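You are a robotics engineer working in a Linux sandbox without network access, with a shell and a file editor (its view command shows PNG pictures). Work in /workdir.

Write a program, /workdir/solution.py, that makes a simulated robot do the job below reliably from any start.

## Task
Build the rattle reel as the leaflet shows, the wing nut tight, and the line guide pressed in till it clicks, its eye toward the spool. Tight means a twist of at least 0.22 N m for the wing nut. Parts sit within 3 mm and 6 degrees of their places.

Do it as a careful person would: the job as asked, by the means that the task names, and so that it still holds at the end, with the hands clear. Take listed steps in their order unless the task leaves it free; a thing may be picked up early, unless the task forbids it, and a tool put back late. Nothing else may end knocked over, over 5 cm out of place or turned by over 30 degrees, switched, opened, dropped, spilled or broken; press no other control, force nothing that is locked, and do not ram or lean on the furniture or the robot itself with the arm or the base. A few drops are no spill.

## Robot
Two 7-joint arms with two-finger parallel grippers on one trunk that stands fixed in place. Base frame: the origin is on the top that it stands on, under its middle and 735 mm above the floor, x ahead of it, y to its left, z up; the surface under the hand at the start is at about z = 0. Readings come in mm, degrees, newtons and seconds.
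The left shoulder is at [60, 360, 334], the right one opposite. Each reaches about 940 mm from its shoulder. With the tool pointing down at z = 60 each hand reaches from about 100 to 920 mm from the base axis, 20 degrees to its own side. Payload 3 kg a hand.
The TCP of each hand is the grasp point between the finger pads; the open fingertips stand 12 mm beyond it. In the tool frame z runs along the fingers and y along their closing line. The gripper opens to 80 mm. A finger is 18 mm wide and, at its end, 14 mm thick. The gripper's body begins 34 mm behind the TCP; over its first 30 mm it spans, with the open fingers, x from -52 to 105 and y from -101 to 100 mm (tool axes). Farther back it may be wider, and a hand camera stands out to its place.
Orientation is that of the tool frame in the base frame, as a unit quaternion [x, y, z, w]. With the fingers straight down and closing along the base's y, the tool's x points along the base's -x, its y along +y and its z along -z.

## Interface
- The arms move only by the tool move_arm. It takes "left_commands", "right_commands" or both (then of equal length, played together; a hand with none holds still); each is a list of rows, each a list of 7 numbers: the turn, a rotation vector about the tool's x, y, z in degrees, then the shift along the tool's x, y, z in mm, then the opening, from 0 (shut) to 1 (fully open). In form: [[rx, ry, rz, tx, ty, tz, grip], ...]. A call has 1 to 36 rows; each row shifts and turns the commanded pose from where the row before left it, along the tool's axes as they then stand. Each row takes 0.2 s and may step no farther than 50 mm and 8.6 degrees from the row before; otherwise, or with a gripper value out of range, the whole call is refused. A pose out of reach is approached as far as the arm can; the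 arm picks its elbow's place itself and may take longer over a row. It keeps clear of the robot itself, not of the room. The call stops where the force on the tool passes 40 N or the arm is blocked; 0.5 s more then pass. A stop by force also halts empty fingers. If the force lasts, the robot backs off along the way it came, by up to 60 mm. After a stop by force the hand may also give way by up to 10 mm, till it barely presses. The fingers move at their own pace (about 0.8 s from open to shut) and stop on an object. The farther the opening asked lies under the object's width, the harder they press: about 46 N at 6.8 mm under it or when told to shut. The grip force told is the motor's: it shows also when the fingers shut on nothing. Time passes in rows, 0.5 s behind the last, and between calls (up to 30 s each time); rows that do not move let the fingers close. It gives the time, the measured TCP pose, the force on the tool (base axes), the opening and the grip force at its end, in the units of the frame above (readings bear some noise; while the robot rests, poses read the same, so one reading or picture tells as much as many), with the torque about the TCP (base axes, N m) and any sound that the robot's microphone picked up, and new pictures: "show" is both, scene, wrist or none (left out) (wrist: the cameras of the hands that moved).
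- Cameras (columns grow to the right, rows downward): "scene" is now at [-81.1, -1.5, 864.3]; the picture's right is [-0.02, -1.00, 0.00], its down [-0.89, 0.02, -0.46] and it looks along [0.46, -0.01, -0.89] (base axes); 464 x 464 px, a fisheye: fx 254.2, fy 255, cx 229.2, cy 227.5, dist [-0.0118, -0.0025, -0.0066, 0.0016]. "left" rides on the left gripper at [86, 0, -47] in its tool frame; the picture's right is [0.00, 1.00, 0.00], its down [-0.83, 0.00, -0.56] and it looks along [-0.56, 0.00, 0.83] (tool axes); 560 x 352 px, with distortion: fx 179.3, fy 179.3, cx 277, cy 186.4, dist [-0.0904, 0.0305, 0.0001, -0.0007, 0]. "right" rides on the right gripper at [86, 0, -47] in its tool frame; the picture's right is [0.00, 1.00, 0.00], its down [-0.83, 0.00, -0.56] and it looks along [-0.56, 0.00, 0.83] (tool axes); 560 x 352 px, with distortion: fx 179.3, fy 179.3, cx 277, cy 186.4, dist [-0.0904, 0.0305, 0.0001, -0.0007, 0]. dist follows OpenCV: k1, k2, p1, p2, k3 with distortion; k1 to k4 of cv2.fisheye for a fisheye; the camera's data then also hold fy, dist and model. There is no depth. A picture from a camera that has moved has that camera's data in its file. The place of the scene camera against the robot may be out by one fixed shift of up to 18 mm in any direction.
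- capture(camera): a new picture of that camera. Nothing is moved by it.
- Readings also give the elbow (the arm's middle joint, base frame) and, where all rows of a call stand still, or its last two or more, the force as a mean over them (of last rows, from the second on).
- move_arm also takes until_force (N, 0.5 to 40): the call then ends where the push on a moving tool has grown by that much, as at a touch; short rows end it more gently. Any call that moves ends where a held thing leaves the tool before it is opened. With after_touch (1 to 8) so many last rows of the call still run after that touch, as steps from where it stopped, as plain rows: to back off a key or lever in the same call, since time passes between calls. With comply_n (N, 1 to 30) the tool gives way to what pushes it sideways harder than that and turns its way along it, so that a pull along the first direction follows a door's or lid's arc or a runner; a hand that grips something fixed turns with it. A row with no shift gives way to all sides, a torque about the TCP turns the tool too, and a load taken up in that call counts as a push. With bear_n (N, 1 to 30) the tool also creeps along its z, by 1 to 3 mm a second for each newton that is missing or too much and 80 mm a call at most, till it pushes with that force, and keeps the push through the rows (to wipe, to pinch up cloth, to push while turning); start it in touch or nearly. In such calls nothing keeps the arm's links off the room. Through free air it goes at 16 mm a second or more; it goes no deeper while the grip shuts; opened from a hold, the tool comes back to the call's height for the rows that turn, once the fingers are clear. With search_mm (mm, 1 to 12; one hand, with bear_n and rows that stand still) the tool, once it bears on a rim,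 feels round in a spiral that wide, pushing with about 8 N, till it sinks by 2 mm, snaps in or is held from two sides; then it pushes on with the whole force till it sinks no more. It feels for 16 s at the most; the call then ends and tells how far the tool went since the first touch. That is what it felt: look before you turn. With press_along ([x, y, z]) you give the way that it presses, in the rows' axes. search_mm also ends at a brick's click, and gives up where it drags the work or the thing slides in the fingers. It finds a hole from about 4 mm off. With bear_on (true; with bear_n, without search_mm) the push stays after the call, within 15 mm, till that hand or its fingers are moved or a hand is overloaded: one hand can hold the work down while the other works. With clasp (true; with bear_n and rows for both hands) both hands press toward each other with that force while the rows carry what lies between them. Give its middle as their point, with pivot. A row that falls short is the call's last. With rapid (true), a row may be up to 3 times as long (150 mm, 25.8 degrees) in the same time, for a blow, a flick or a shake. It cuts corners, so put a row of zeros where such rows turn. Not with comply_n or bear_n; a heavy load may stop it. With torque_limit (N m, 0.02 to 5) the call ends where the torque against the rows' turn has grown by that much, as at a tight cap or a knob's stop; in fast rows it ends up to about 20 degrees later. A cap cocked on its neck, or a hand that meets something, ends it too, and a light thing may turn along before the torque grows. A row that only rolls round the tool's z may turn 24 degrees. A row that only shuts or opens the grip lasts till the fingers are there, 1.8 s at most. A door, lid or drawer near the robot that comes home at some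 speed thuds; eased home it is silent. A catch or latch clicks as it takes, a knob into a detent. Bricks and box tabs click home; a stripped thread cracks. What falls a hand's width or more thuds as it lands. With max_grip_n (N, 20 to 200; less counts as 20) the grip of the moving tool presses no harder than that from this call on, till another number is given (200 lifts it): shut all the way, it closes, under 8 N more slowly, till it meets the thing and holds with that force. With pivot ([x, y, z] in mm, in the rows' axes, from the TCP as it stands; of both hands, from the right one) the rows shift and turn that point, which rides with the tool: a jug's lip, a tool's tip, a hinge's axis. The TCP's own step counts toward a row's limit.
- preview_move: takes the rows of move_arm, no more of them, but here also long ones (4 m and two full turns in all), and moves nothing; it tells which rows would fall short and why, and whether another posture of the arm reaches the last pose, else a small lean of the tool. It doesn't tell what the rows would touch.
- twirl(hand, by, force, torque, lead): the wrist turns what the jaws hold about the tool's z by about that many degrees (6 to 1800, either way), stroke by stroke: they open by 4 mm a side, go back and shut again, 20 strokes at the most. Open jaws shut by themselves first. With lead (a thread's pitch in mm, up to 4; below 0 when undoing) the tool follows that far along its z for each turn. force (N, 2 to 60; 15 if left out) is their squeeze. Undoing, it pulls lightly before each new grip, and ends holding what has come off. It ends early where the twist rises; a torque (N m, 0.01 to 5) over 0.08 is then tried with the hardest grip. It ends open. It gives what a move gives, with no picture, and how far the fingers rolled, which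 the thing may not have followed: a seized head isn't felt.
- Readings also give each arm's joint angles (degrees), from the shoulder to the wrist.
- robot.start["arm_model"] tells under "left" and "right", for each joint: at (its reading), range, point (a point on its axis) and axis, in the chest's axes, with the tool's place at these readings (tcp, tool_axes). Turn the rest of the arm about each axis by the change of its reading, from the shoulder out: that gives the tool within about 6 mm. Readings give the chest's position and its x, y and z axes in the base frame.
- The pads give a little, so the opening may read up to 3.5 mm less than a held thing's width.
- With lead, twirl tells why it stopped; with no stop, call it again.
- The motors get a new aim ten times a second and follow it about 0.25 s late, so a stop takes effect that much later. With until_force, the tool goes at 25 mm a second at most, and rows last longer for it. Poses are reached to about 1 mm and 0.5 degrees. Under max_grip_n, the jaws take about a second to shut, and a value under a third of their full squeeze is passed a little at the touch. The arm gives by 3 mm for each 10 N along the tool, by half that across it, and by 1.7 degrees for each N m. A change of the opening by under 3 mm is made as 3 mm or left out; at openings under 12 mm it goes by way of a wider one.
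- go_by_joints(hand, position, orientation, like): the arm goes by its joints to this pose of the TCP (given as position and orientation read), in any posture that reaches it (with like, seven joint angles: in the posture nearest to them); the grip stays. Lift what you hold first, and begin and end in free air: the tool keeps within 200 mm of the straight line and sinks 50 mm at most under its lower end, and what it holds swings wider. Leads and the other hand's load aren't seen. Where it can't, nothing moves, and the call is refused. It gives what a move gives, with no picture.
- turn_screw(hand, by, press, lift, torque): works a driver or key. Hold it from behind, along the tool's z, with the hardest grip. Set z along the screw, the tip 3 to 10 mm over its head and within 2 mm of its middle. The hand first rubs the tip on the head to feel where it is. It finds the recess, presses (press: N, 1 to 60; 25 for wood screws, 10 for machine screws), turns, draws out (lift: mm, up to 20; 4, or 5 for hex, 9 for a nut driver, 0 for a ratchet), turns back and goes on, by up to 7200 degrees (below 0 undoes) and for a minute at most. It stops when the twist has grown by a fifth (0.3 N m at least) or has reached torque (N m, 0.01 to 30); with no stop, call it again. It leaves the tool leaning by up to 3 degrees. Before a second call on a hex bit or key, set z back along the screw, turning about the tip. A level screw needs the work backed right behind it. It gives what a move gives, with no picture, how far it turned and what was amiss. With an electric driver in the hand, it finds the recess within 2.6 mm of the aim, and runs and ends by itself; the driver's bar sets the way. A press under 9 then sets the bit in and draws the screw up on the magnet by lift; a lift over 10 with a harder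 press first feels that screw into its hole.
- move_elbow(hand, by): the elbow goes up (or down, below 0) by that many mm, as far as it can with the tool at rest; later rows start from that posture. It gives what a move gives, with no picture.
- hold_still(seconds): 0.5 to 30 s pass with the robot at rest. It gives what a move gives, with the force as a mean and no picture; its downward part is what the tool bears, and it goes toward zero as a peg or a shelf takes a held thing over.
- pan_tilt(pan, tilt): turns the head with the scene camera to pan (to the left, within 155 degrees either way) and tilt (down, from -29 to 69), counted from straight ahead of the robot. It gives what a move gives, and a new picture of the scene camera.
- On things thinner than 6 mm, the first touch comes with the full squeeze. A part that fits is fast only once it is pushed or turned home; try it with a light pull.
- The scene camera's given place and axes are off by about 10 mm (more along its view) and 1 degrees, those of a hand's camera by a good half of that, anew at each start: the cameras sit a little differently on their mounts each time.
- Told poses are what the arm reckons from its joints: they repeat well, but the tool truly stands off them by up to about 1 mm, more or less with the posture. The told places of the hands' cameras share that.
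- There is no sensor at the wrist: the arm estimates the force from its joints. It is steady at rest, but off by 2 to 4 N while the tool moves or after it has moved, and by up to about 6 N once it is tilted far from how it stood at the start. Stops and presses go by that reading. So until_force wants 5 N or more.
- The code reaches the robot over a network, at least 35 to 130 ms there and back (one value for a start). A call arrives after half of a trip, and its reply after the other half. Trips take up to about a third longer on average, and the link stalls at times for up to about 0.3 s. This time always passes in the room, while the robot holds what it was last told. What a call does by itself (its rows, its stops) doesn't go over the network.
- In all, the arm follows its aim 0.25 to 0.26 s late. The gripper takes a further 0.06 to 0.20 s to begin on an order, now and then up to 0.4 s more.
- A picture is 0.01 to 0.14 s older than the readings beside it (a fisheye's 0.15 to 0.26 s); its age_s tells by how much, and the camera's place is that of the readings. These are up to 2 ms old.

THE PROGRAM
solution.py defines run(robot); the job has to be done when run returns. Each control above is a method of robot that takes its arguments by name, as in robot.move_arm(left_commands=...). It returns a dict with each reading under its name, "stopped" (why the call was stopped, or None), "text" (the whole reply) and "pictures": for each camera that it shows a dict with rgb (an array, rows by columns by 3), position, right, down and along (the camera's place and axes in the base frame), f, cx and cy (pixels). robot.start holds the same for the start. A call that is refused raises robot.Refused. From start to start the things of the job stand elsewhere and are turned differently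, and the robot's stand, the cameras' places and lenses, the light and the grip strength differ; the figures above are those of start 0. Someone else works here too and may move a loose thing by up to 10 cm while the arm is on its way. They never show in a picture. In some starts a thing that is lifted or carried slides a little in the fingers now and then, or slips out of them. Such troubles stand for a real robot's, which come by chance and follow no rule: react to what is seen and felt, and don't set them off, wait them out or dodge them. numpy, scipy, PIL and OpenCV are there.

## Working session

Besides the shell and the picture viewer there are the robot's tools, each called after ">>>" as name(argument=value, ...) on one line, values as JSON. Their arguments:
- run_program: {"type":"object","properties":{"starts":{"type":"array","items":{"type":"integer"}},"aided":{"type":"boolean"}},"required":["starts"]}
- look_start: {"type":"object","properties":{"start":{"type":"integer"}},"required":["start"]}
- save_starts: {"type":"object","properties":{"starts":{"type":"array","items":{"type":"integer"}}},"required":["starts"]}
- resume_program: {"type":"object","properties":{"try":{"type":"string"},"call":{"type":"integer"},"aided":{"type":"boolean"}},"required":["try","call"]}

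Start 0 reads:
time: 0.0
left_position: [485.0, -12.4, 256.9]
left_orientation: [0.0, 1.0, 0.0, 0.0]
left_wrist_force: [0.2, 0.0, 0.0]
left_wrist_torque: [0.0, 0.02, 0.01]
left_width: 80.0
left_grasp_force: 0.0
left_joint angles: [38.0, 7.7, 3.3, 120.4, -0.5, 51.9, 41.6]
left_elbow: [154.9, 280.0, 636.0]
right_position: [375.0, -526.3, 342.2]
right_orientation: [-0.001, 1.0, 0.0, 0.0]
right_wrist_force: [0.0, 0.0, 0.0]
right_wrist_torque: [0.0, 0.0, 0.0]
right_width: 80.0
right_grasp_force: 0.0
right_joint angles: [-28.2, -35.1, 0.3, 150.6, 0.2, 64.5, -28.0]
right_elbow: [-40.0, -305.9, 639.9]
chest position: [-0.0, 0.1, 334.1]
chest axes: [[1.0, 0.0002, 0.0], [-0.0002, 1.0, 0.0], [0.0, 0.0, 1.0]]
head pan, tilt: [-1.1, 62.5]
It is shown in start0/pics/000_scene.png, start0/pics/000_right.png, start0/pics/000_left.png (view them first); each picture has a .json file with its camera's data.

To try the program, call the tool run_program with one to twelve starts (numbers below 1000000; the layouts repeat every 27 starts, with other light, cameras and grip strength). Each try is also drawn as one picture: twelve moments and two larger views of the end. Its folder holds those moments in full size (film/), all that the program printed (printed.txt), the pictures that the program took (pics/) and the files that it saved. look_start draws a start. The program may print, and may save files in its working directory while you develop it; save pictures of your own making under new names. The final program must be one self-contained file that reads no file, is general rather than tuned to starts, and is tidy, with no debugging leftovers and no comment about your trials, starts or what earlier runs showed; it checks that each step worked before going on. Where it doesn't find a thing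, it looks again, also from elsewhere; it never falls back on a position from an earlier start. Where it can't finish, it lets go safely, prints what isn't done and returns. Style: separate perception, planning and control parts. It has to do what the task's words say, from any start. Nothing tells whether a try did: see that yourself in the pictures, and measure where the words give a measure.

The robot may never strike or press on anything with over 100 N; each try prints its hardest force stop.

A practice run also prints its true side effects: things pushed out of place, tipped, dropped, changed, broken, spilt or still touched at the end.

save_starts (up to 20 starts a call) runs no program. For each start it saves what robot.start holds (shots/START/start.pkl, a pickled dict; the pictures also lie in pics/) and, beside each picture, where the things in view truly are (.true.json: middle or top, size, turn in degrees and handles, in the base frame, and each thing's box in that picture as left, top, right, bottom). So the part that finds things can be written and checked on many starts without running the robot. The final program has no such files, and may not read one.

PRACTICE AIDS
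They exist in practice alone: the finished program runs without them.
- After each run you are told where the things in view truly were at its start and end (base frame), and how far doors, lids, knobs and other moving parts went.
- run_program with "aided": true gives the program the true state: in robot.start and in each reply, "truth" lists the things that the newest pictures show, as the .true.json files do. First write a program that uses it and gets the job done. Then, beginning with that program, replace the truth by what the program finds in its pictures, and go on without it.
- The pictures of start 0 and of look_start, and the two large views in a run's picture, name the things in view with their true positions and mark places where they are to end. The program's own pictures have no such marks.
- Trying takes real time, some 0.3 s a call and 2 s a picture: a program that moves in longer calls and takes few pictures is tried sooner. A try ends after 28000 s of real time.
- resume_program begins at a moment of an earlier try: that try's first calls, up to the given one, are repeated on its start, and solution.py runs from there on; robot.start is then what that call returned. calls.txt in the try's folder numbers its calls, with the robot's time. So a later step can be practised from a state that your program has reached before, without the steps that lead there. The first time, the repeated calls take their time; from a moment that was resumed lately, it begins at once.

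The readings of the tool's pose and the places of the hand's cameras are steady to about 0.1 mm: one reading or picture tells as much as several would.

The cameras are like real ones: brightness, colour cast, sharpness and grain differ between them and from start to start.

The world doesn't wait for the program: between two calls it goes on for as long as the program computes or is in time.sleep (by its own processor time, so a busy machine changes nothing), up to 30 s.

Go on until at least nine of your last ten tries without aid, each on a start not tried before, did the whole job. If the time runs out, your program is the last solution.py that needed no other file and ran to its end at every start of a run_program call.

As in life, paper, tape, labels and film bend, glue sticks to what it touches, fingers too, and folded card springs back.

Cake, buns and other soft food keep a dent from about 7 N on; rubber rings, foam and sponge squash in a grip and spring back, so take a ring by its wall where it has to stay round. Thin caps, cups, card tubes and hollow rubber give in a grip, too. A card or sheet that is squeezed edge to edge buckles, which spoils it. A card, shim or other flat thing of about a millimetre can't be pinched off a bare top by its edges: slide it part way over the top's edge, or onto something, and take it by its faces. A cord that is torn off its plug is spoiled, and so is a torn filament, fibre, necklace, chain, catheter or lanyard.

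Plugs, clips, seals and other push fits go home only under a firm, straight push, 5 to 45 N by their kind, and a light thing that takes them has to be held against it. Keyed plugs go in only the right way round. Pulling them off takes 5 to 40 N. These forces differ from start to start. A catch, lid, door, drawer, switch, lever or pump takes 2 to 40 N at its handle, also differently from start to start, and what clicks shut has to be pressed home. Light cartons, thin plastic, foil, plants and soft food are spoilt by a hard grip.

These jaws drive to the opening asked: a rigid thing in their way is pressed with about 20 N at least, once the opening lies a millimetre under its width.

```bash
cd /workdir; ls -laR . | head -50; cat start0/pics/*.json; nproc; free -g; python3 -c "import cv2, scipy, numpy, sys; print(cv2.__version__, scipy.__version__, numpy.__version__, sys.version)"; pip list 2>/dev/null
```

```text
.:
total 16
drwxr-xr-x  4 agent agent 4096 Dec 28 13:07 .
drwxr-xr-x 22 root  root  4096 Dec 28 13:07 ..
drwxr-xr-x  2 agent agent 4096 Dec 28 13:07 pics
drwxr-xr-x  3 agent agent 4096 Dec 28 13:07 start0

./pics:
total 8
drwxr-xr-x 2 agent agent 4096 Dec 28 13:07 .
drwxr-xr-x 4 agent agent 4096 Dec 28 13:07 ..

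./start0:
total 12
drwxr-xr-x 3 agent agent 4096 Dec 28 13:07 .
drwxr-xr-x 4 agent agent 4096 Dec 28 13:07 ..
drwxr-xr-x 2 agent agent 4096 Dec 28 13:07 pics

./start0/pics:
total 924
drwxr-xr-x 2 agent agent   4096 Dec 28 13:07 .
drwxr-xr-x 3 agent agent   4096 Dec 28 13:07 ..
-rw-r--r-- 1 agent agent    273 Jan  1  1970 000_left.json
-rw-r--r-- 1 agent agent 294909 Jan  1  1970 000_left.png
-rw-r--r-- 1 agent agent    274 Jan  1  1970 000_right.json
-rw-r--r-- 1 agent agent 291138 Jan  1  1970 000_right.png
-rw-r--r-- 1 agent agent    271 Jan  1  1970 000_scene.json
-rw-r--r-- 1 agent agent 333862 Jan  1  1970 000_scene.png
{"position": [400.0, -12.3, 304.8], "right": [-0.0001, 1.0, -0.0018], "down": [0.8276, 0.0011, 0.5613], "along": [0.5613, -0.0014, -0.8276], "f": 179.3, "cx": 277.0, "cy": 186.4, "fy": 179.3, "dist": [-0.0904, 0.0305, 0.0001, -0.0007, 0], "model": "radial", "age_s": 0.032}{"position": [289.9, -525.9, 389.7], "right": [-0.0007, 1.0, -0.0018], "down": [0.8273, 0.0016, 0.5617], "along": [0.5617, -0.0011, -0.8273], "f": 179.3, "cx": 277.0, "cy": 186.4, "fy": 179.3, "dist": [-0.0904, 0.0305, 0.0001, -0.0007, 0], "model": "radial", "age_s": 0.029}{"position": [-81.1, -1.5, 864.3], "right": [-0.019, -0.9998, 0.0], "down": [-0.8873, 0.0169, -0.461], "along": [0.4609, -0.0088, -0.8874], "f": 254.2, "cx": 229.2, "cy": 227.5, "fy": 255.0, "dist": [-0.0118, -0.0025, -0.0066, 0.0016], "model": "fisheye", "age_s": 0.228}2
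               total        used        free      shared  buff/cache   available
Mem:               3           0           3           0           0           3
Swap:              0           0           0
4.12.0 1.16.1 2.3.5 3.13.15 (main, Aug  5 2026, 12:25:43) [GCC 15.3.0]
```

View /workdir/start0/pics/000_scene.png

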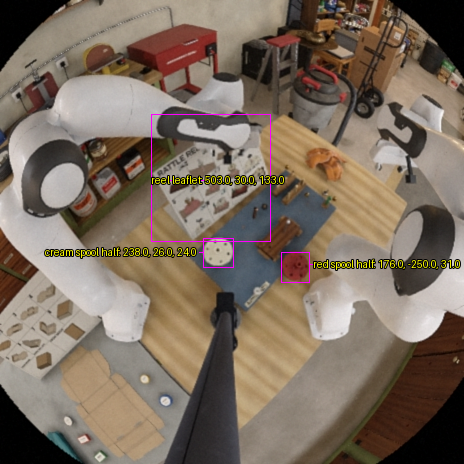

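View /workdir/start0/pics/000_left.png

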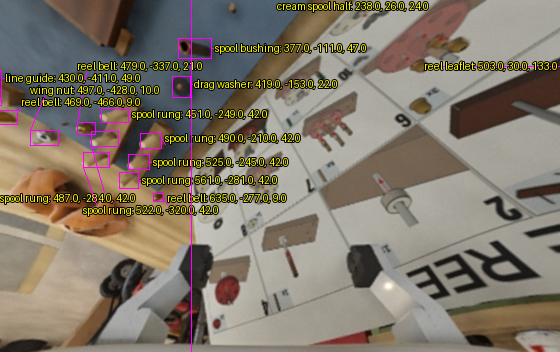

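View /workdir/start0/pics/000_right.png

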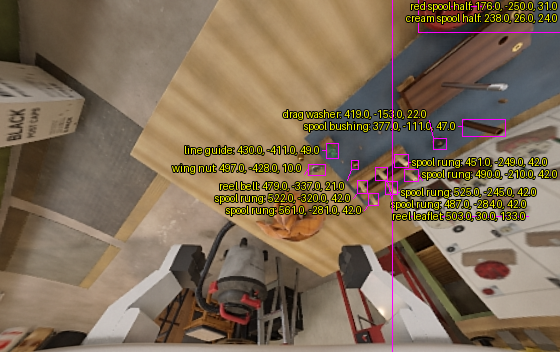

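>>> save_starts(starts=[0,1,2,3,4,5,6,7,8,9,10,11,12,13,14,15,16,17,18,19])

```text
shots/0: start.pkl, pics/000_scene.true.json, pics/000_right.true.json, pics/000_left.true.json
shots/1: start.pkl, pics/000_scene.true.json, pics/000_right.true.json, pics/000_left.true.json
shots/2: start.pkl, pics/000_scene.true.json, pics/000_right.true.json, pics/000_left.true.json
shots/3: start.pkl, pics/000_scene.true.json, pics/000_right.true.json, pics/000_left.true.json
shots/4: start.pkl, pics/000_scene.true.json, pics/000_right.true.json, pics/000_left.true.json
shots/5: start.pkl, pics/000_scene.true.json, pics/000_right.true.json, pics/000_left.true.json
shots/6: start.pkl, pics/000_scene.true.json, pics/000_right.true.json, pics/000_left.true.json
shots/7: start.pkl, pics/000_scene.true.json, pics/000_right.true.json, pics/000_left.true.json
shots/8: start.pkl, pics/000_scene.true.json, pics/000_right.true.json, pics/000_left.true.json
shots/9: start.pkl, pics/000_scene.true.json, pics/000_right.true.json, pics/000_left.true.json
shots/10: start.pkl, pics/000_scene.true.json, pics/000_right.true.json, pics/000_left.true.json
shots/11: start.pkl, pics/000_scene.true.json, pics/000_right.true.json, pics/000_left.true.json
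shots/12: start.pkl, pics/000_scene.true.json, pics/000_right.true.json, pics/000_left.true.json
shots/13: start.pkl, pics/000_scene.true.json, pics/000_right.true.json, pics/000_left.true.json
shots/14: start.pkl, pics/000_scene.true.json, pics/000_right.true.json, pics/000_left.true.json
shots/15: start.pkl, pics/000_scene.true.json, pics/000_right.true.json, pics/000_left.true.json
shots/16: start.pkl, pics/000_scene.true.json, pics/000_right.true.json, pics/000_left.true.json
shots/17: start.pkl, pics/000_scene.true.json, pics/000_right.true.json, pics/000_left.true.json
shots/18: start.pkl, pics/000_scene.true.json, pics/000_right.true.json, pics/000_left.true.json
shots/19: start.pkl, pics/000_scene.true.json, pics/000_right.true.json, pics/000_left.true.json
```

>>> look_start(start=1)

```text
time: 0.0
left_position: [484.8, -11.3, 317.8]
left_orientation: [0.0, 1.0, 0.0, 0.0]
left_wrist_force: [0.1, -0.2, -0.1]
left_wrist_torque: [0.0, 0.03, -0.01]
left_width: 80.0
left_grasp_force: 0.1
left_joint angles: [36.3, 3.6, 4.9, 116.2, -0.3, 60.2, 41.4]
left_elbow: [138.1, 293.9, 643.7]
right_position: [373.4, -482.5, 317.2]
right_orientation: [0.0, 1.0, 0.0, 0.0]
right_wrist_force: [0.0, 0.0, 0.0]
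right_wrist_torque: [0.0, 0.0, -0.01]
right_width: 80.0
right_grasp_force: 0.1
right_joint angles: [-22.3, -37.8, 0.8, 156.2, 0.6, 61.6, -21.9]
right_elbow: [-57.9, -309.8, 634.0]
chest position: [-0.1, 0.0, 334.0]
chest axes: [[1.0, 0.0002, 0.0], [-0.0002, 1.0, 0.0], [0.0, 0.0, 1.0]]
head pan, tilt: [-1.5, 68.8]
pictures: runs/002_start1/pics/000_scene.png, runs/002_start1/pics/000_right.png, runs/002_start1/pics/000_left.png
```

```bash
cd /workdir; ls shots/0 shots/0/pics; for c in scene left right; do echo $c; cat shots/0/pics/000_$c.true.json; echo; done; python3 -c "
import pickle
s=pickle.load(open('shots/0/start.pkl','rb'))
for k,v in s.items():
    if k=='pictures':
        for c,p in v.items(): print(c,{a:(b if a!='rgb' else b.shape) for a,b in p.items()})
    else: print(k,repr(v))
"
```

```text
shots/0:
pics
start.pkl

shots/0/pics:
000_left.json
000_left.png
000_left.true.json
000_right.json
000_right.png
000_right.true.json
000_scene.json
000_scene.png
000_scene.true.json
scene
{"time_s": 0.0, "things": [{"name": "spool bushing", "centre": [377.0, -111.0, 47.0], "size": [13.0, 13.0, 69.0], "yaw": -45.0, "tilt": 0, "foot_top_z": [12.0, 81.0]}, {"name": "red spool half", "centre": [176.0, -250.0, 31.0], "size": [104.0, 104.0, 44.0], "yaw": -33.0, "tilt": 10, "foot_top_z": [-2.0, 63.0], "box": [281, 252, 309, 282]}, {"name": "cream spool half", "centre": [238.0, 26.0, 24.0], "size": [104.0, 104.0, 24.0], "yaw": -45.0, "tilt": 0, "foot_top_z": [12.0, 36.0], "box": [203, 238, 233, 267]}, {"name": "reel bell", "centre": [479.0, -337.0, 21.0], "size": [17.0, 17.0, 18.0], "yaw": 136.0, "tilt": 0, "foot_top_z": [12.0, 30.0]}, {"name": "reel bell", "centre": [469.0, -466.0, 9.0], "size": [17.0, 17.0, 18.0], "yaw": -80.0, "tilt": 0, "foot_top_z": [0.0, 18.0]}, {"name":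 "reel bell", "centre": [635.0, -277.0, 9.0], "size": [17.0, 17.0, 18.0], "yaw": -77.0, "tilt": 0, "foot_top_z": [0.0, 18.0]}, {"name": "spool rung", "centre": [451.0, -249.0, 42.0], "size": [10.0, 10.0, 52.0], "yaw": -45.0, "tilt": 0, "foot_top_z": [16.0, 68.0]}, {"name": "spool rung", "centre": [487.0, -284.0, 42.0], "size": [10.0, 10.0, 52.0], "yaw": -45.0, "tilt": 0, "foot_top_z": [16.0, 68.0]}, {"name": "spool rung", "centre": [522.0, -320.0, 42.0], "size": [10.0, 10.0, 52.0], "yaw": -45.0, "tilt": 0, "foot_top_z": [16.0, 68.0]}, {"name": "spool rung", "centre": [490.0, -210.0, 42.0], "size": [10.0, 10.0, 52.0], "yaw": -45.0, "tilt": 0, "foot_top_z": [16.0, 68.0]}, {"name": "spool rung", "centre": [525.0, -245.0, 42.0], "size": [10.0, 10.0, 52.0], "yaw": -45.0, "tilt": 0, "foot_top_z": [16.0, 68.0]}, {"name": "spool rung", "centre": [561.0, -281.0, 42.0], "size": [10.0, 10.0, 52.0], "yaw": -45.0, "tilt": 0, "foot_top_z": [16.0, 68.0]}, {"name": "drag washer", "centre": [419.0, -153.0, 22.0], "size": [26.0, 25.0, 3.0], "yaw": -45.0, "tilt": 0, "foot_top_z": [20.0, 23.0]}, {"name": "wing nut", "centre": [497.0, -428.0, 10.0], "size": [41.0, 18.0, 21.0], "yaw": 123.0, "tilt": 0, "foot_top_z": [0.0, 21.0]}, {"name": "line guide", "centre": [430.0, -411.0, 49.0], "size": [13.0, 18.0, 61.0], "yaw": -45.0, "tilt": 0, "foot_top_z": [18.0, 79.0]}, {"name": "reel leaflet", "centre": [503.0, 30.0, 133.0], "size": [420.0, 193.0, 265.0], "yaw": -47.0, "tilt": 0, "foot_top_z": [0.0, 265.0], "box": [151, 114, 270, 241]}]}
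left
{"time_s": 0.0, "things": [{"name": "spool bushing", "centre": [377.0, -111.0, 47.0], "size": [13.0, 13.0, 69.0], "yaw": -45.0, "tilt": 0, "foot_top_z": [12.0, 81.0], "box": [178, 38, 211, 58]}, {"name": "red spool half", "centre": [176.0, -250.0, 31.0], "size": [104.0, 104.0, 44.0], "yaw": -33.0, "tilt": 10, "foot_top_z": [-2.0, 63.0]}, {"name": "cream spool half", "centre": [238.0, 26.0, 24.0], "size": [104.0, 104.0, 24.0], "yaw": -45.0, "tilt": 0, "foot_top_z": [12.0, 36.0], "box": [277, -94, 361, -50]}, {"name": "reel bell", "centre": [479.0, -337.0, 21.0], "size": [17.0, 17.0, 18.0], "yaw": 136.0, "tilt": 0, "foot_top_z": [12.0, 30.0], "box": [77, 122, 95, 134]}, {"name": "reel bell", "centre": [469.0, -466.0, 9.0], "size": [17.0, 17.0, 18.0], "yaw": -80.0, "tilt": 0, "foot_top_z": [0.0, 18.0], "box": [-16, 110, 17, 124]}, {"name": "reel bell", "centre": [635.0, -277.0, 9.0], "size": [17.0, 17.0, 18.0], "yaw": -77.0, "tilt": 0, "foot_top_z": [0.0, 18.0], "box": [153, 193, 163, 201]}, {"name": "spool rung", "centre": [451.0, -249.0, 42.0], "size": [10.0, 10.0, 52.0], "yaw": -45.0, "tilt": 0, "foot_top_z": [16.0, 68.0], "box": [101, 108, 128, 122]}, {"name": "spool rung", "centre": [487.0, -284.0, 42.0], "size": [10.0, 10.0, 52.0], "yaw": -45.0, "tilt": 0, "foot_top_z": [16.0, 68.0], "box": [91, 131, 118, 146]}, {"name": "spool rung", "centre": [522.0, -320.0, 42.0], "size": [10.0, 10.0, 52.0], "yaw": -45.0, "tilt": 0, "foot_top_z": [16.0, 68.0], "box": [83, 152, 109, 167]}, {"name": "spool rung", "centre": [490.0, -210.0, 42.0], "size": [10.0, 10.0, 52.0], "yaw": -45.0, "tilt": 0, "foot_top_z": [16.0, 68.0], "box": [140, 133, 161, 148]}, {"name": "spool rung", "centre": [525.0, -245.0, 42.0], "size": [10.0, 10.0, 52.0], "yaw": -45.0, "tilt": 0, "foot_top_z": [16.0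, 68.0], "box": [128, 154, 149, 169]}, {"name": "spool rung", "centre": [561.0, -281.0, 42.0], "size": [10.0, 10.0, 52.0], "yaw": -45.0, "tilt": 0, "foot_top_z": [16.0, 68.0], "box": [119, 172, 138, 188]}, {"name": "drag washer", "centre": [419.0, -153.0, 22.0], "size": [26.0, 25.0, 3.0], "yaw": -45.0, "tilt": 0, "foot_top_z": [20.0, 23.0], "box": [172, 76, 190, 97]}, {"name": "wing nut", "centre": [497.0, -428.0, 10.0], "size": [41.0, 18.0, 21.0], "yaw": 123.0, "tilt": 0, "foot_top_z": [0.0, 21.0], "box": [30, 130, 58, 145]}, {"name": "line guide", "centre": [430.0, -411.0, 49.0], "size": [13.0, 18.0, 61.0], "yaw": -45.0, "tilt": 0, "foot_top_z": [18.0, 79.0], "box": [-126, 70, 1, 105]}, {"name": "reel leaflet", "centre": [503.0, 30.0, 133.0], "size": [420.0, 193.0, 265.0], "yaw": -47.0, "tilt": 0, "foot_top_z": [0.0, 265.0], "box": [191, -395, 1359, 522]}]}
right
{"time_s": 0.0, "things": [{"name": "spool bushing", "centre": [377.0, -111.0, 47.0], "size": [13.0, 13.0, 69.0], "yaw": -45.0, "tilt": 0, "foot_top_z": [12.0, 81.0], "box": [462, 119, 505, 136]}, {"name": "red spool half", "centre": [176.0, -250.0, 31.0], "size": [104.0, 104.0, 44.0], "yaw": -33.0, "tilt": 10, "foot_top_z": [-2.0, 63.0], "box": [418, -144, 573, 32]}, {"name": "cream spool half", "centre": [238.0, 26.0, 24.0], "size": [104.0, 104.0, 24.0], "yaw": -45.0, "tilt": 0, "foot_top_z": [12.0, 36.0], "box": [582, -169, 970, 64]}, {"name": "reel bell", "centre": [479.0, -337.0, 21.0], "size": [17.0, 17.0, 18.0], "yaw": 136.0, "tilt": 0, "foot_top_z": [12.0, 30.0], "box": [351, 160, 358, 169]}, {"name": "reel bell", "centre": [469.0, -466.0, 9.0], "size": [17.0, 17.0, 18.0], "yaw": -80.0, "tilt": 0, "foot_top_z": [0.0, 18.0]}, {"name": "reel bell", "centre": [635.0, -277.0, 9.0], "size": [17.0, 17.0, 18.0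], "yaw": -77.0, "tilt": 0, "foot_top_z": [0.0, 18.0]}, {"name": "spool rung", "centre": [451.0, -249.0, 42.0], "size": [10.0, 10.0, 52.0], "yaw": -45.0, "tilt": 0, "foot_top_z": [16.0, 68.0], "box": [394, 154, 408, 167]}, {"name": "spool rung", "centre": [487.0, -284.0, 42.0], "size": [10.0, 10.0, 52.0], "yaw": -45.0, "tilt": 0, "foot_top_z": [16.0, 68.0], "box": [375, 167, 387, 180]}, {"name": "spool rung", "centre": [522.0, -320.0, 42.0], "size": [10.0, 10.0, 52.0], "yaw": -45.0, "tilt": 0, "foot_top_z": [16.0, 68.0], "box": [357, 180, 367, 193]}, {"name": "spool rung", "centre": [490.0, -210.0, 42.0], "size": [10.0, 10.0, 52.0], "yaw": -45.0, "tilt": 0, "foot_top_z": [16.0, 68.0], "box": [404, 169, 418, 181]}, {"name": "spool rung", "centre": [525.0, -245.0, 42.0], "size": [10.0, 10.0, 52.0], "yaw": -45.0, "tilt": 0, "foot_top_z": [16.0, 68.0], "box": [385, 181, 397, 194]}, {"name": "spool rung", "centre": [561.0, -281.0, 42.0], "size": [10.0, 10.0, 52.0], "yaw": -45.0, "tilt": 0, "foot_top_z": [16.0, 68.0], "box": [368, 193, 378, 205]}, {"name": "drag washer", "centre": [419.0, -153.0, 22.0], "size": [26.0, 25.0, 3.0], "yaw": -45.0, "tilt": 0, "foot_top_z": [20.0, 23.0], "box": [433, 138, 446, 149]}, {"name": "wing nut", "centre": [497.0, -428.0, 10.0], "size": [41.0, 18.0, 21.0], "yaw": 123.0, "tilt": 0, "foot_top_z": [0.0, 21.0], "box": [308, 164, 325, 175]}, {"name": "line guide", "centre": [430.0, -411.0, 49.0], "size": [13.0, 18.0, 61.0], "yaw": -45.0, "tilt": 0, "foot_top_z": [18.0, 79.0], "box": [326, 143, 338, 158]}, {"name": "reel leaflet", "centre": [503.0, 30.0, 133.0], "size": [420.0, 193.0, 265.0], "yaw": -47.0, "tilt": 0, "foot_top_z": [0.0, 265.0], "box": [392, -30, 1138, 449]}]}
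stopped None
text 'time: 0.0\nleft_position: [485.0, -12.4, 256.9]\nleft_orientation: [0.0, 1.0, 0.0, 0.0]\nleft_wrist_force: [0.2, 0.0, 0.0]\nleft_wrist_torque: [0.0, 0.02, 0.01]\nleft_width: 80.0\nleft_grasp_force: 0.0\nleft_joint angles: [38.0, 7.7, 3.3, 120.4, -0.5, 51.9, 41.6]\nleft_elbow: [154.9, 280.0, 636.0]\nright_position: [375.0, -526.3, 342.2]\nright_orientation: [-0.001, 1.0, 0.0, 0.0]\nright_wrist_force: [0.0, 0.0, 0.0]\nright_wrist_torque: [0.0, 0.0, 0.0]\nright_width: 80.0\nright_grasp_force: 0.0\nright_joint angles: [-28.2, -35.1, 0.3, 150.6, 0.2, 64.5, -28.0]\nright_elbow: [-40.0, -305.9, 639.9]\nchest position: [-0.0, 0.1, 334.1]\nchest axes: [[1.0, 0.0002, 0.0], [-0.0002, 1.0, 0.0], [0.0, 0.0, 1.0]]\nhead pan, tilt: [-1.1, 62.5]'
time 0.0
left_position [485.0, -12.4, 256.9]
left_orientation [0.0, 1.0, 0.0, 0.0]
left_wrist_force [0.2, 0.0, 0.0]
left_wrist_torque [0.0, 0.02, 0.01]
left_width 80.0
left_grasp_force 0.0
left_joint angles [38.0, 7.7, 3.3, 120.4, -0.5, 51.9, 41.6]
left_elbow [154.9, 280.0, 636.0]
right_position [375.0, -526.3, 342.2]
right_orientation [-0.001, 1.0, 0.0, 0.0]
right_wrist_force [0.0, 0.0, 0.0]
right_wrist_torque [0.0, 0.0, 0.0]
right_width 80.0
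right_grasp_force 0.0
right_joint angles [-28.2, -35.1, 0.3, 150.6, 0.2, 64.5, -28.0]
right_elbow [-40.0, -305.9, 639.9]
chest position [-0.0, 0.1, 334.1]
chest axes [[1.0, 0.0002, 0.0], [-0.0002, 1.0, 0.0], [0.0, 0.0, 1.0]]
head pan, tilt [-1.1, 62.5]
scene {'position': array([-81.1,  -1.5, 864.3]), 'right': array([-0.019 , -0.9998,  0.    ]), 'down': array([-0.8873,  0.0169, -0.461 ]), 'along': array([ 0.4609, -0.0088, -0.8874]), 'f': 254.2, 'cx': 229.2, 'cy': 227.5, 'fy': 255.0, 'dist': array([-0.0118, -0.0025, -0.0066,  0.0016]), 'model': 'fisheye', 'age_s': 0.228, 'rgb': (464, 464, 3)}
right {'position': array([ 289.9, -525.9,  389.7]), 'right': array([-7.0e-04,  1.0e+00, -1.8e-03]), 'down': array([0.8273, 0.0016, 0.5617]), 'along': array([ 0.5617, -0.0011, -0.8273]), 'f': 179.3, 'cx': 277.0, 'cy': 186.4, 'fy': 179.3, 'dist': array([-0.0904,  0.0305,  0.0001, -0.0007,  0.    ]), 'model': 'radial', 'age_s': 0.029, 'rgb': (352, 560, 3)}
left {'position': array([400. , -12.3, 304.8]), 'right': array([-1.0e-04,  1.0e+00, -1.8e-03]), 'down': array([0.8276, 0.0011, 0.5613]), 'along': array([ 0.5613, -0.0014, -0.8276]), 'f': 179.3, 'cx': 277.0, 'cy': 186.4, 'fy': 179.3, 'dist': array([-0.0904,  0.0305,  0.0001, -0.0007,  0.    ]), 'model': 'radial', 'age_s': 0.032, 'rgb': (352, 560, 3)}
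arm_model {'left': {'at': [37.98, 7.74, 3.32, 120.41, -0.53, 51.86, 41.61], 'range': [[-164.0, 164.0], [-99.0, 99.0], [-164.0, 164.0], [6.0, 174.0], [-164.0, 164.0], [-33.0, 179.0], [-209.0, 119.0]], 'point': [[60.0, 360.0, 0.0], [60.0, 360.0, 0.0], [93.5, 333.8, 313.2], [154.9, 279.8, 302.1], [419.3, 46.0, 129.9], [419.3, 46.0, 129.9], [485.1, -12.5, 22.9]], 'axis': [[0.0, 0.0, -1.0], [0.6154, 0.7882, 0.0], [-0.1061, 0.0828, -0.9909], [0.6596, 0.7516, -0.0078], [-0.588, 0.5225, 0.6174], [0.6639, 0.7478, -0.0006], [0.0003, 0.0005, 1.0]], 'slides': [False, False, False, False, False, False, False], 'tcp': [485.1, -12.5, -77.1], 'tool_axes': [[-1.0, -0.0003, 0.0003], [-0.0003, 1.0, -0.0005], [-0.0003, -0.0005, -1.0]]}, 'right': {'at': [-28.15, -35.06, 0.3, 150.59, 0.17, 64.46, -28.02], 'range': [[-164.0, 164.0], [-99.0, 99.0], [-164.0, 164.0], [6.0, 174.0], [-164.0, 164.0], [-33.0, 179.0], [-209.0, 119.0]], 'point': [[60.0, -360.0, 0.0], [60.0, -360.0, 0.0], [-100.0, -274.4, 258.7], [-40.3, -305.8, 306.1], [297.2, -484.9, 215.0], [297.2, -484.9, 215.0], [374.9, -526.2, 108.0]], 'axis': [[0.0, 0.0, 1.0], [0.4718, 0.8817, 0.0], [-0.5065, 0.271, 0.8185], [0.4681, 0.8837, -0.003], [0.7968, -0.4235, -0.4311], [0.4692, 0.8831, -0.0002], [0.0, -0.0003, -1.0]], 'slides': [False, False, False, False, False, False, False], 'tcp': [374.9, -526.3, 8.0], 'tool_axes': [[-1.0, -0.0007, 0.0], [-0.0007, 1.0, -0.0003], [0.0, -0.0003, -1.0]]}}
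```

View /workdir/runs/002_start1/pics/000_scene.png

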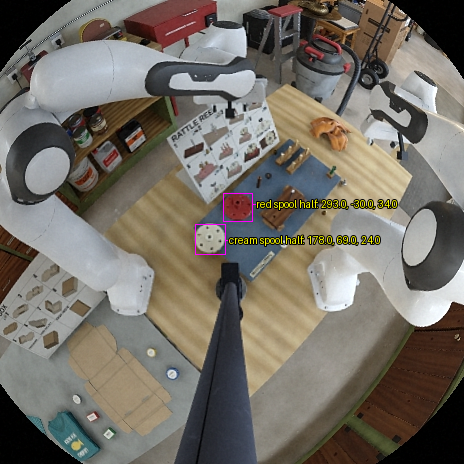

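>>> save_starts(starts=[20,21,22,23,24,25,26])

```text
shots/20: start.pkl, pics/000_scene.true.json, pics/000_right.true.json, pics/000_left.true.json
shots/21: start.pkl, pics/000_scene.true.json, pics/000_right.true.json, pics/000_left.true.json
shots/22: start.pkl, pics/000_scene.true.json, pics/000_right.true.json, pics/000_left.true.json
shots/23: start.pkl, pics/000_scene.true.json, pics/000_right.true.json, pics/000_left.true.json
shots/24: start.pkl, pics/000_scene.true.json, pics/000_right.true.json, pics/000_left.true.json
shots/25: start.pkl, pics/000_scene.true.json, pics/000_right.true.json, pics/000_left.true.json
shots/26: start.pkl, pics/000_scene.true.json, pics/000_right.true.json, pics/000_left.true.json
```

```bash
cd /workdir; cat > /tmp/a.py <<'E'
import json,pickle,numpy as np
from PIL import Image
for s in range(27):
    t=json.load(open(f'shots/{s}/pics/000_scene.true.json'))['things']
    st=pickle.load(open(f'shots/{s}/start.pkl','rb'))
    print('---',s,st['left_position'],st['right_position'],st['head pan, tilt'])
    for x in t:
        print('   ',x['name'],x['centre'],x['size'],x['yaw'],x['tilt'],x['foot_top_z']) if x['name']!='spool rung' else None
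    print('   rungs',[x['centre'] for x in t if x['name']=='spool rung'])
ims=[Image.open(f'shots/{s}/pics/000_scene.png') for s in range(27)]
for k in range(3):
    W=Image.new('RGB',(464*3,464*3))
    for i in range(9): W.paste(ims[k*9+i],(464*(i%3),464*(i//3)))
    W.save(f'/tmp/m{k}.png')
E
python3 /tmp/a.py | head -150
```

```text
--- 0 [485.0, -12.4, 256.9] [375.0, -526.3, 342.2] [-1.1, 62.5]
    spool bushing [377.0, -111.0, 47.0] [13.0, 13.0, 69.0] -45.0 0 [12.0, 81.0]
    red spool half [176.0, -250.0, 31.0] [104.0, 104.0, 44.0] -33.0 10 [-2.0, 63.0]
    cream spool half [238.0, 26.0, 24.0] [104.0, 104.0, 24.0] -45.0 0 [12.0, 36.0]
    reel bell [479.0, -337.0, 21.0] [17.0, 17.0, 18.0] 136.0 0 [12.0, 30.0]
    reel bell [469.0, -466.0, 9.0] [17.0, 17.0, 18.0] -80.0 0 [0.0, 18.0]
    reel bell [635.0, -277.0, 9.0] [17.0, 17.0, 18.0] -77.0 0 [0.0, 18.0]
    drag washer [419.0, -153.0, 22.0] [26.0, 25.0, 3.0] -45.0 0 [20.0, 23.0]
    wing nut [497.0, -428.0, 10.0] [41.0, 18.0, 21.0] 123.0 0 [0.0, 21.0]
    line guide [430.0, -411.0, 49.0] [13.0, 18.0, 61.0] -45.0 0 [18.0, 79.0]
    reel leaflet [503.0, 30.0, 133.0] [420.0, 193.0, 265.0] -47.0 0 [0.0, 265.0]
   rungs [[451.0, -249.0, 42.0], [487.0, -284.0, 42.0], [522.0, -320.0, 42.0], [490.0, -210.0, 42.0], [525.0, -245.0, 42.0], [561.0, -281.0, 42.0]]
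--- 1 [484.8, -11.3, 317.8] [373.4, -482.5, 317.2] [-1.5, 68.8]
    spool spacer [149.0, -185.0, 18.0] [24.0, 23.0, 12.0] -154.0 0 [12.0, 24.0]
    spool bushing [377.0, -111.0, 47.0] [13.0, 13.0, 69.0] -45.0 0 [12.0, 81.0]
    red spool half [293.0, -30.0, 34.0] [104.0, 104.0, 44.0] 34.0 0 [12.0, 56.0]
    cream spool half [178.0, 69.0, 24.0] [104.0, 104.0, 24.0] -49.0 0 [12.0, 36.0]
    reel bell [535.0, -192.0, 21.0] [17.0, 17.0, 18.0] 104.0 0 [12.0, 30.0]
    reel bell [310.0, -346.0, 21.0] [17.0, 17.0, 18.0] -41.0 0 [12.0, 30.0]
    reel bell [269.0, -358.0, 9.0] [17.0, 17.0, 18.0] 109.0 0 [0.0, 18.0]
    drag washer [419.0, -153.0, 22.0] [26.0, 25.0, 3.0] -45.0 0 [20.0, 23.0]
    wing nut [399.0, -471.0, 10.0] [41.0, 18.0, 21.0] 147.0 0 [0.0, 21.0]
    line guide [430.0, -411.0, 49.0] [13.0, 18.0, 61.0] -45.0 0 [18.0, 79.0]
   rungs [[451.0, -249.0, 42.0], [487.0, -284.0, 42.0], [522.0, -320.0, 42.0], [490.0, -210.0, 42.0], [525.0, -245.0, 42.0], [561.0, -281.0, 42.0]]
--- 2 [558.0, -48.2, 352.2] [360.6, -388.5, 269.4] [-20.1, 45.9]
    spool spacer [180.0, -211.0, 18.0] [24.0, 23.0, 12.0] 25.0 0 [12.0, 24.0]
    spool bushing [377.0, -111.0, 47.0] [13.0, 13.0, 69.0] -45.0 0 [12.0, 81.0]
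    red spool half [98.0, -134.0, 34.0] [104.0, 104.0, 44.0] -145.0 0 [12.0, 56.0]
    cream spool half [181.0, 23.0, 24.0] [104.0, 104.0, 24.0] -179.0 0 [12.0, 36.0]
    reel bell [447.0, -351.0, 21.0] [17.0, 17.0, 18.0] -158.0 0 [12.0, 30.0]
    reel bell [278.0, -351.0, 7.0] [17.0, 17.0, 18.0] -29.0 97 [-5.0, 19.0]
    reel bell [487.0, -441.0, 9.0] [17.0, 17.0, 18.0] -96.0 0 [0.0, 18.0]
    drag washer [419.0, -153.0, 22.0] [26.0, 25.0, 3.0] -45.0 0 [20.0, 23.0]
    wing nut [598.0, -257.0, 22.0] [41.0, 18.0, 21.0] -41.0 0 [12.0, 33.0]
    line guide [430.0, -411.0, 49.0] [13.0, 18.0, 61.0] -45.0 0 [18.0, 79.0]
   rungs [[451.0, -249.0, 42.0], [487.0, -284.0, 42.0], [522.0, -320.0, 42.0], [490.0, -210.0, 42.0], [525.0, -245.0, 42.0], [561.0, -281.0, 42.0]]
--- 3 [545.8, -54.0, 308.1] [402.5, -571.4, 317.7] [-5.0, 68.8]
    spool spacer [327.0, -105.0, 18.0] [24.0, 23.0, 12.0] 92.0 0 [12.0, 24.0]
    spool bushing [377.0, -111.0, 47.0] [13.0, 13.0, 69.0] -45.0 0 [12.0, 81.0]
    red spool half [144.0, -69.0, 34.0] [104.0, 104.0, 44.0] -45.0 0 [12.0, 56.0]
    cream spool half [251.0, 12.0, 24.0] [104.0, 104.0, 24.0] 63.0 0 [12.0, 36.0]
    reel bell [345.0, -359.0, 21.0] [17.0, 17.0, 18.0] 97.0 0 [12.0, 30.0]
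    reel bell [593.0, -319.0, 7.0] [17.0, 17.0, 18.0] -118.0 97 [-5.0, 19.0]
    reel bell [393.0, -189.0, 21.0] [17.0, 17.0, 18.0] -91.0 0 [12.0, 30.0]
    drag washer [419.0, -153.0, 22.0] [26.0, 25.0, 3.0] -45.0 0 [20.0, 23.0]
    wing nut [153.0, -182.0, 22.0] [41.0, 18.0, 21.0] 100.0 0 [12.0, 33.0]
    line guide [430.0, -411.0, 49.0] [13.0, 18.0, 61.0] -45.0 0 [18.0, 79.0]
   rungs [[451.0, -249.0, 42.0], [487.0, -284.0, 42.0], [522.0, -320.0, 42.0], [490.0, -210.0, 42.0], [525.0, -245.0, 42.0], [561.0, -281.0, 42.0]]
--- 4 [560.4, -81.8, 299.7] [404.9, -560.8, 308.6] [-40.9, 43.8]
    spool spacer [146.0, -94.0, 18.0] [24.0, 23.0, 12.0] 60.0 0 [12.0, 24.0]
    spool bushing [377.0, -111.0, 47.0] [13.0, 13.0, 69.0] -45.0 0 [12.0, 81.0]
    red spool half [168.0, -266.0, 29.0] [104.0, 104.0, 44.0] -48.0 8 [0.0, 58.0]
    cream spool half [267.0, -8.0, 24.0] [104.0, 104.0, 24.0] 48.0 0 [12.0, 36.0]
    reel bell [619.0, -227.0, 9.0] [17.0, 17.0, 18.0] 103.0 0 [0.0, 18.0]
    reel bell [395.0, -190.0, 21.0] [17.0, 17.0, 18.0] 75.0 0 [12.0, 30.0]
    reel bell [523.0, -182.0, 21.0] [17.0, 17.0, 18.0] 110.0 0 [12.0, 30.0]
    drag washer [419.0, -153.0, 22.0] [26.0, 25.0, 3.0] -45.0 0 [20.0, 23.0]
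    wing nut [205.0, -109.0, 22.0] [41.0, 18.0, 21.0] 167.0 0 [12.0, 33.0]
    line guide [430.0, -411.0, 49.0] [13.0, 18.0, 61.0] -45.0 0 [18.0, 79.0]
   rungs [[451.0, -249.0, 42.0], [487.0, -284.0, 42.0], [522.0, -320.0, 42.0], [490.0, -210.0, 42.0], [525.0, -245.0, 42.0], [561.0, -281.0, 42.0]]
--- 5 [555.3, -69.9, 333.3] [324.5, -443.3, 359.8] [-37.3, 65.6]
    spool spacer [320.0, -19.0, 18.0] [24.0, 23.0, 12.0] 29.0 0 [12.0, 24.0]
    spool bushing [377.0, -111.0, 47.0] [13.0, 13.0, 69.0] -45.0 0 [12.0, 81.0]
    red spool half [144.0, -69.0, 34.0] [104.0, 104.0, 44.0] -45.0 0 [12.0, 56.0]
    cream spool half [238.0, 26.0, 24.0] [104.0, 104.0, 24.0] -45.0 0 [12.0, 36.0]
    reel bell [336.0, -397.0, 9.0] [17.0, 17.0, 18.0] 113.0 0 [0.0, 18.0]
    reel bell [554.0, -369.0, 9.0] [17.0, 17.0, 18.0] -18.0 0 [0.0, 18.0]
    reel bell [467.0, -452.0, 9.0] [17.0, 17.0, 18.0] 113.0 0 [0.0, 18.0]
    drag washer [419.0, -153.0, 22.0] [26.0, 25.0, 3.0] -45.0 0 [20.0, 23.0]
    wing nut [245.0, -256.0, 22.0] [41.0, 18.0, 21.0] -33.0 0 [12.0, 33.0]
    line guide [430.0, -411.0, 49.0] [13.0, 18.0, 61.0] -45.0 0 [18.0, 79.0]
   rungs [[451.0, -249.0, 42.0], [487.0, -284.0, 42.0], [522.0, -320.0, 42.0], [490.0, -210.0, 42.0], [525.0, -245.0, 42.0], [561.0, -281.0, 42.0]]
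--- 6 [611.0, -17.1, 298.0] [407.9, -554.7, 363.6] [-39.2, 62.7]
    spool spacer [339.0, -129.0, 18.0] [24.0, 23.0, 12.0] -168.0 0 [12.0, 24.0]
    spool bushing [377.0, -111.0, 47.0] [13.0, 13.0, 69.0] -45.0 0 [12.0, 81.0]
    red spool half [144.0, -69.0, 34.0] [104.0, 104.0, 44.0] -45.0 0 [12.0, 56.0]
    cream spool half [238.0, 26.0, 24.0] [104.0, 104.0, 24.0] -45.0 0 [12.0, 36.0]
    reel bell [171.0, -267.0, 7.0] [17.0, 17.0, 18.0] -179.0 97 [-5.0, 19.0]
    reel bell [301.0, -409.0, 9.0] [17.0, 17.0, 18.0] -159.0 0 [0.0, 18.0]
    drag washer [419.0, -153.0, 22.0] [26.0, 25.0, 3.0] -45.0 0 [20.0, 23.0]
    wing nut [327.0, -371.0, 22.0] [41.0, 18.0, 21.0] 62.0 0 [12.0, 33.0]
    line guide [430.0, -411.0, 49.0] [13.0, 18.0, 61.0] -45.0 0 [18.0, 79.0]
    reel leaflet [504.0, 27.0, 133.0] [420.0, 193.0, 265.0] -45.0 0 [0.0, 265.0]
   rungs [[451.0, -249.0, 42.0], [487.0, -284.0, 42.0], [522.0, -320.0, 42.0], [490.0, -210.0, 42.0], [525.0, -245.0, 42.0], [561.0, -281.0, 42.0]]
--- 7 [582.0, -87.0, 351.2] [402.4, -555.4, 303.0] [-40.8, 53.1]
    spool spacer [449.0, -107.0, 18.0] [24.0, 23.0, 12.0] 44.0 0 [12.0, 24.0]
    spool bushing [377.0, -111.0, 47.0] [13.0, 13.0, 69.0] -45.0 0 [12.0, 81.0]
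    red spool half [224.0, -312.0, 30.0] [104.0, 104.0, 44.0] -63.0 9 [-2.0, 61.0]
    cream spool half [193.0, -2.0, 24.0] [104.0, 104.0, 24.0] -71.0 0 [12.0, 36.0]
    reel bell [157.0, -233.0, 9.0] [17.0, 17.0, 18.0] -77.0 0 [0.0, 18.0]
    reel bell [345.0, -447.0, 7.0] [17.0, 17.0, 18.0] -78.0 97 [-5.0, 19.0]
    reel bell [405.0, -242.0, 21.0] [17.0, 17.0, 18.0] -53.0 0 [12.0, 30.0]
    drag washer [419.0, -153.0, 22.0] [26.0, 25.0, 3.0] -45.0 0 [20.0, 23.0]
    wing nut [410.0, -304.0, 22.0] [41.0, 18.0, 21.0] 91.0 0 [12.0, 33.0]
    line guide [430.0, -411.0, 49.0] [13.0, 18.0, 61.0] -45.0 0 [18.0, 79.0]
   rungs [[451.0, -249.0, 42.0], [487.0, -284.0, 42.0], [522.0, -320.0, 42.0], [490.0, -210.0, 42.0], [525.0, -245.0, 42.0], [561.0, -281.0, 42.0]]
--- 8 [553.1, -87.7, 337.7] [312.2, -448.0, 360.2] [5.9, 68.8]
    spool spacer [298.0, -104.0, 18.0] [24.0, 23.0, 12.0] 158.0 0 [12.0, 24.0]
    spool bushing [377.0, -111.0, 47.0] [13.0, 13.0, 69.0] -45.0 0 [12.0, 81.0]
    red spool half [84.0, -117.0, 34.0] [104.0, 104.0, 44.0] -75.0 0 [12.0, 56.0]
    cream spool half [210.0, 36.0, 24.0] [104.0, 104.0, 24.0] -173.0 0 [12.0, 36.0]
    reel bell [499.0, -160.0, 21.0] [17.0, 17.0, 18.0] -64.0 0 [12.0, 30.0]
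    reel bell [651.0, -296.0, 9.0] [17.0, 17.0, 18.0] -45.0 0 [0.0, 18.0]
    reel bell [573.0, -366.0, 9.0] [17.0, 17.0, 18.0] -25.0 0 [0.0, 18.0]
    drag washer [419.0, -153.0, 22.0] [26.0, 25.0, 3.0] -45.0 0 [20.0, 23.0]
    wing nut [215.0, -301.0, 7.0] [41.0, 18.0, 21.0] 122.0 123 [-6.0, 21.0]
    line guide [430.0, -411.0, 49.0] [13.0, 18.0, 61.0] -45.0 0 [18.0, 79.0]
   rungs [[451.0, -249.0, 42.0], [487.0, -284.0, 42.0], [522.0, -320.0, 42.0], [490.0, -210.0, 42.0], [525.0, -245.0, 42.0], [561.0, -281.0, 42.0]]
--- 9 [619.3, -10.7, 272.8] [352.4, -535.4, 309.8] [-35.3, 53.2]
    spool spacer [294.0, -387.0, 6.0] [24.0, 23.0, 12.0] 127.0 180 [0.0, 12.0]
    spool bushing [377.0, -111.0, 47.0] [13.0, 13.0, 69.0] -45.0 0 [12.0, 81.0]
    red spool half [125.0, -203.0, 30.0] [104.0, 104.0, 44.0] -31.0 10 [-2.0, 63.0]
    cream spool half [240.0, -7.0, 24.0] [104.0, 104.0, 24.0] 134.0 0 [12.0, 36.0]
    reel bell [609.0, -371.0, 9.0] [17.0, 17.0, 18.0] 37.0 0 [0.0, 18.0]
    reel bell [376.0, -475.0, 9.0] [17.0, 17.0, 18.0] 100.0 0 [0.0, 18.0]
    reel bell [599.0, -268.0, 21.0] [17.0, 17.0, 18.0] -101.0 0 [12.0, 30.0]
    drag washer [419.0, -153.0, 22.0] [26.0, 25.0, 3.0] -45.0 0 [20.0, 23.0]
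    wing nut [250.0, -364.0, 10.0] [41.0, 18.0, 21.0] -41.0 0 [0.0, 21.0]
    line guide [430.0, -411.0, 49.0] [13.0, 18.0, 61.0] -45.0 0 [18.0, 79.0]
   rungs [[451.0, -249.0, 42.0], [487.0, -284.0, 42.0], [522.0, -320.0, 42.0], [490.0, -210.0, 42.0], [525.0, -245.0, 42.0], [561.0, -281.0, 42.0]]
--- 10 [574.1, -114.6, 263.0] [347.2, -453.1, 346.0] [17.1, 52.5]
    spool spacer [629.0, -215.0, 6.0] [24.0, 23.0, 12.0] -51.0 0 [0.0, 12.0]
    spool bushing [377.0, -111.0, 47.0] [13.0, 13.0, 69.0] -45.0 0 [12.0, 81.0]
    red spool half [76.0, -115.0, 34.0] [104.0, 104.0, 44.0] -158.0 0 [12.0, 56.0]
    cream spool half [194.0, 84.0, 24.0] [104.0, 104.0, 24.0] 134.0 0 [12.0, 36.0]
    reel bell [332.0, -368.0, 21.0] [17.0, 17.0, 18.0] -73.0 0 [12.0, 30.0]
    reel bell [438.0, -464.0, 9.0] [17.0, 17.0, 18.0] 98.0 0 [0.0, 18.0]
    reel bell [504.0, -428.0, 9.0] [17.0, 17.0, 18.0] 10.0 0 [0.0, 18.0]
    drag washer [419.0, -153.0, 22.0] [26.0, 25.0, 3.0] -45.0 0 [20.0, 23.0]
    wing nut [137.0, -202.0, 10.0] [41.0, 18.0, 21.0] -28.0 0 [0.0, 21.0]
    line guide [430.0, -411.0, 49.0] [13.0, 18.0, 61.0] -45.0 0 [18.0, 79.0]
   rungs [[451.0, -249.0, 42.0], [487.0, -284.0, 42.0], [522.0, -320.0, 42.0], [490.0, -210.0, 42.0], [525.0, -245.0, 42.0], [561.0, -281.0, 42.0]]
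--- 11 [582.5, -82.5, 326.3] [363.8, -557.7, 261.8] [-9.4, 68.8]
    spool spacer [192.0, -129.0, 18.0] [24.0, 23.0, 12.0] -110.0 0 [12.0, 24.0]
    spool bushing [377.0, -111.0, 47.0] [13.0, 13.0, 69.0] -45.0 0 [12.0, 81.0]
    red spool half [105.0, -176.0, 31.0] [104.0, 104.0, 44.0] -142.0 10 [-1.0, 63.0]
    cream spool half [173.0, 67.0, 24.0] [104.0, 104.0, 24.0] 134.0 0 [12.0, 36.0]
    reel bell [560.0, -344.0, 9.0] [17.0, 17.0, 18.0] 24.0 0 [0.0, 18.0]
    reel bell [296.0, -47.0, 21.0] [17.0, 17.0, 18.0] -35.0 0 [12.0, 30.0]
    reel bell [308.0, -304.0, 21.0] [17.0, 17.0, 18.0] -142.0 0 [12.0, 30.0]
    drag washer [419.0, -153.0, 22.0] [26.0, 25.0, 3.0] -45.0 0 [20.0, 23.0]
    wing nut [470.0, -163.0, 22.0] [41.0, 18.0, 21.0] -153.0 0 [12.0, 33.0]
    line guide [430.0, -411.0, 49.0] [13.0, 18.0, 61.0] -45.0 0 [18.0, 79.0]
   rungs [[451.0, -249.0, 42.0], [487.0, -284.0, 42.0], [522.0, -320.0, 42.0], [490.0, -210.0, 42.0], [525.0, -245.0, 42.0], [561.0, -281.0, 42.0]]
--- 12 [484.9, -6.8, 267.2] [373.9, -513.9, 322.8] [-5.1, 68.8]
    spool spacer [414.0, -279.0, 18.0] [24.0, 23.0, 12.0] -161.0 0 [12.0, 24.0]
    spool bushing [377.0, -111.0, 47.0] [13.0, 13.0, 69.0] -45.0 0 [12.0, 81.0]
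    red spool half [91.0, -116.0, 34.0] [104.0, 104.0, 44.0] 53.0 0 [12.0, 56.0]
    cream spool half [215.0, -308.0, 19.0] [104.0, 104.0, 24.0] -101.0 8 [-3.0, 41.0]
    reel bell [373.0, -179.0, 21.0] [17.0, 17.0, 18.0] -130.0 0 [12.0, 30.0]Traceback (most recent call last):
  File "/tmp/a.py", line 8, in <module>
    print('   ',x['name'],x['centre'],x['size'],x['yaw'],x['tilt'],x['foot_top_z']) if x['name']!='spool rung' else None
    ~~~~~^^^^^^^^^^^^^^^^^^^^^^^^^^^^^^^^^^^^^^^^^^^^^^^^^^^^^^^^^^^^^^^^^^^^^^^^^^
BrokenPipeError: [Errno 32] Broken pipe
```

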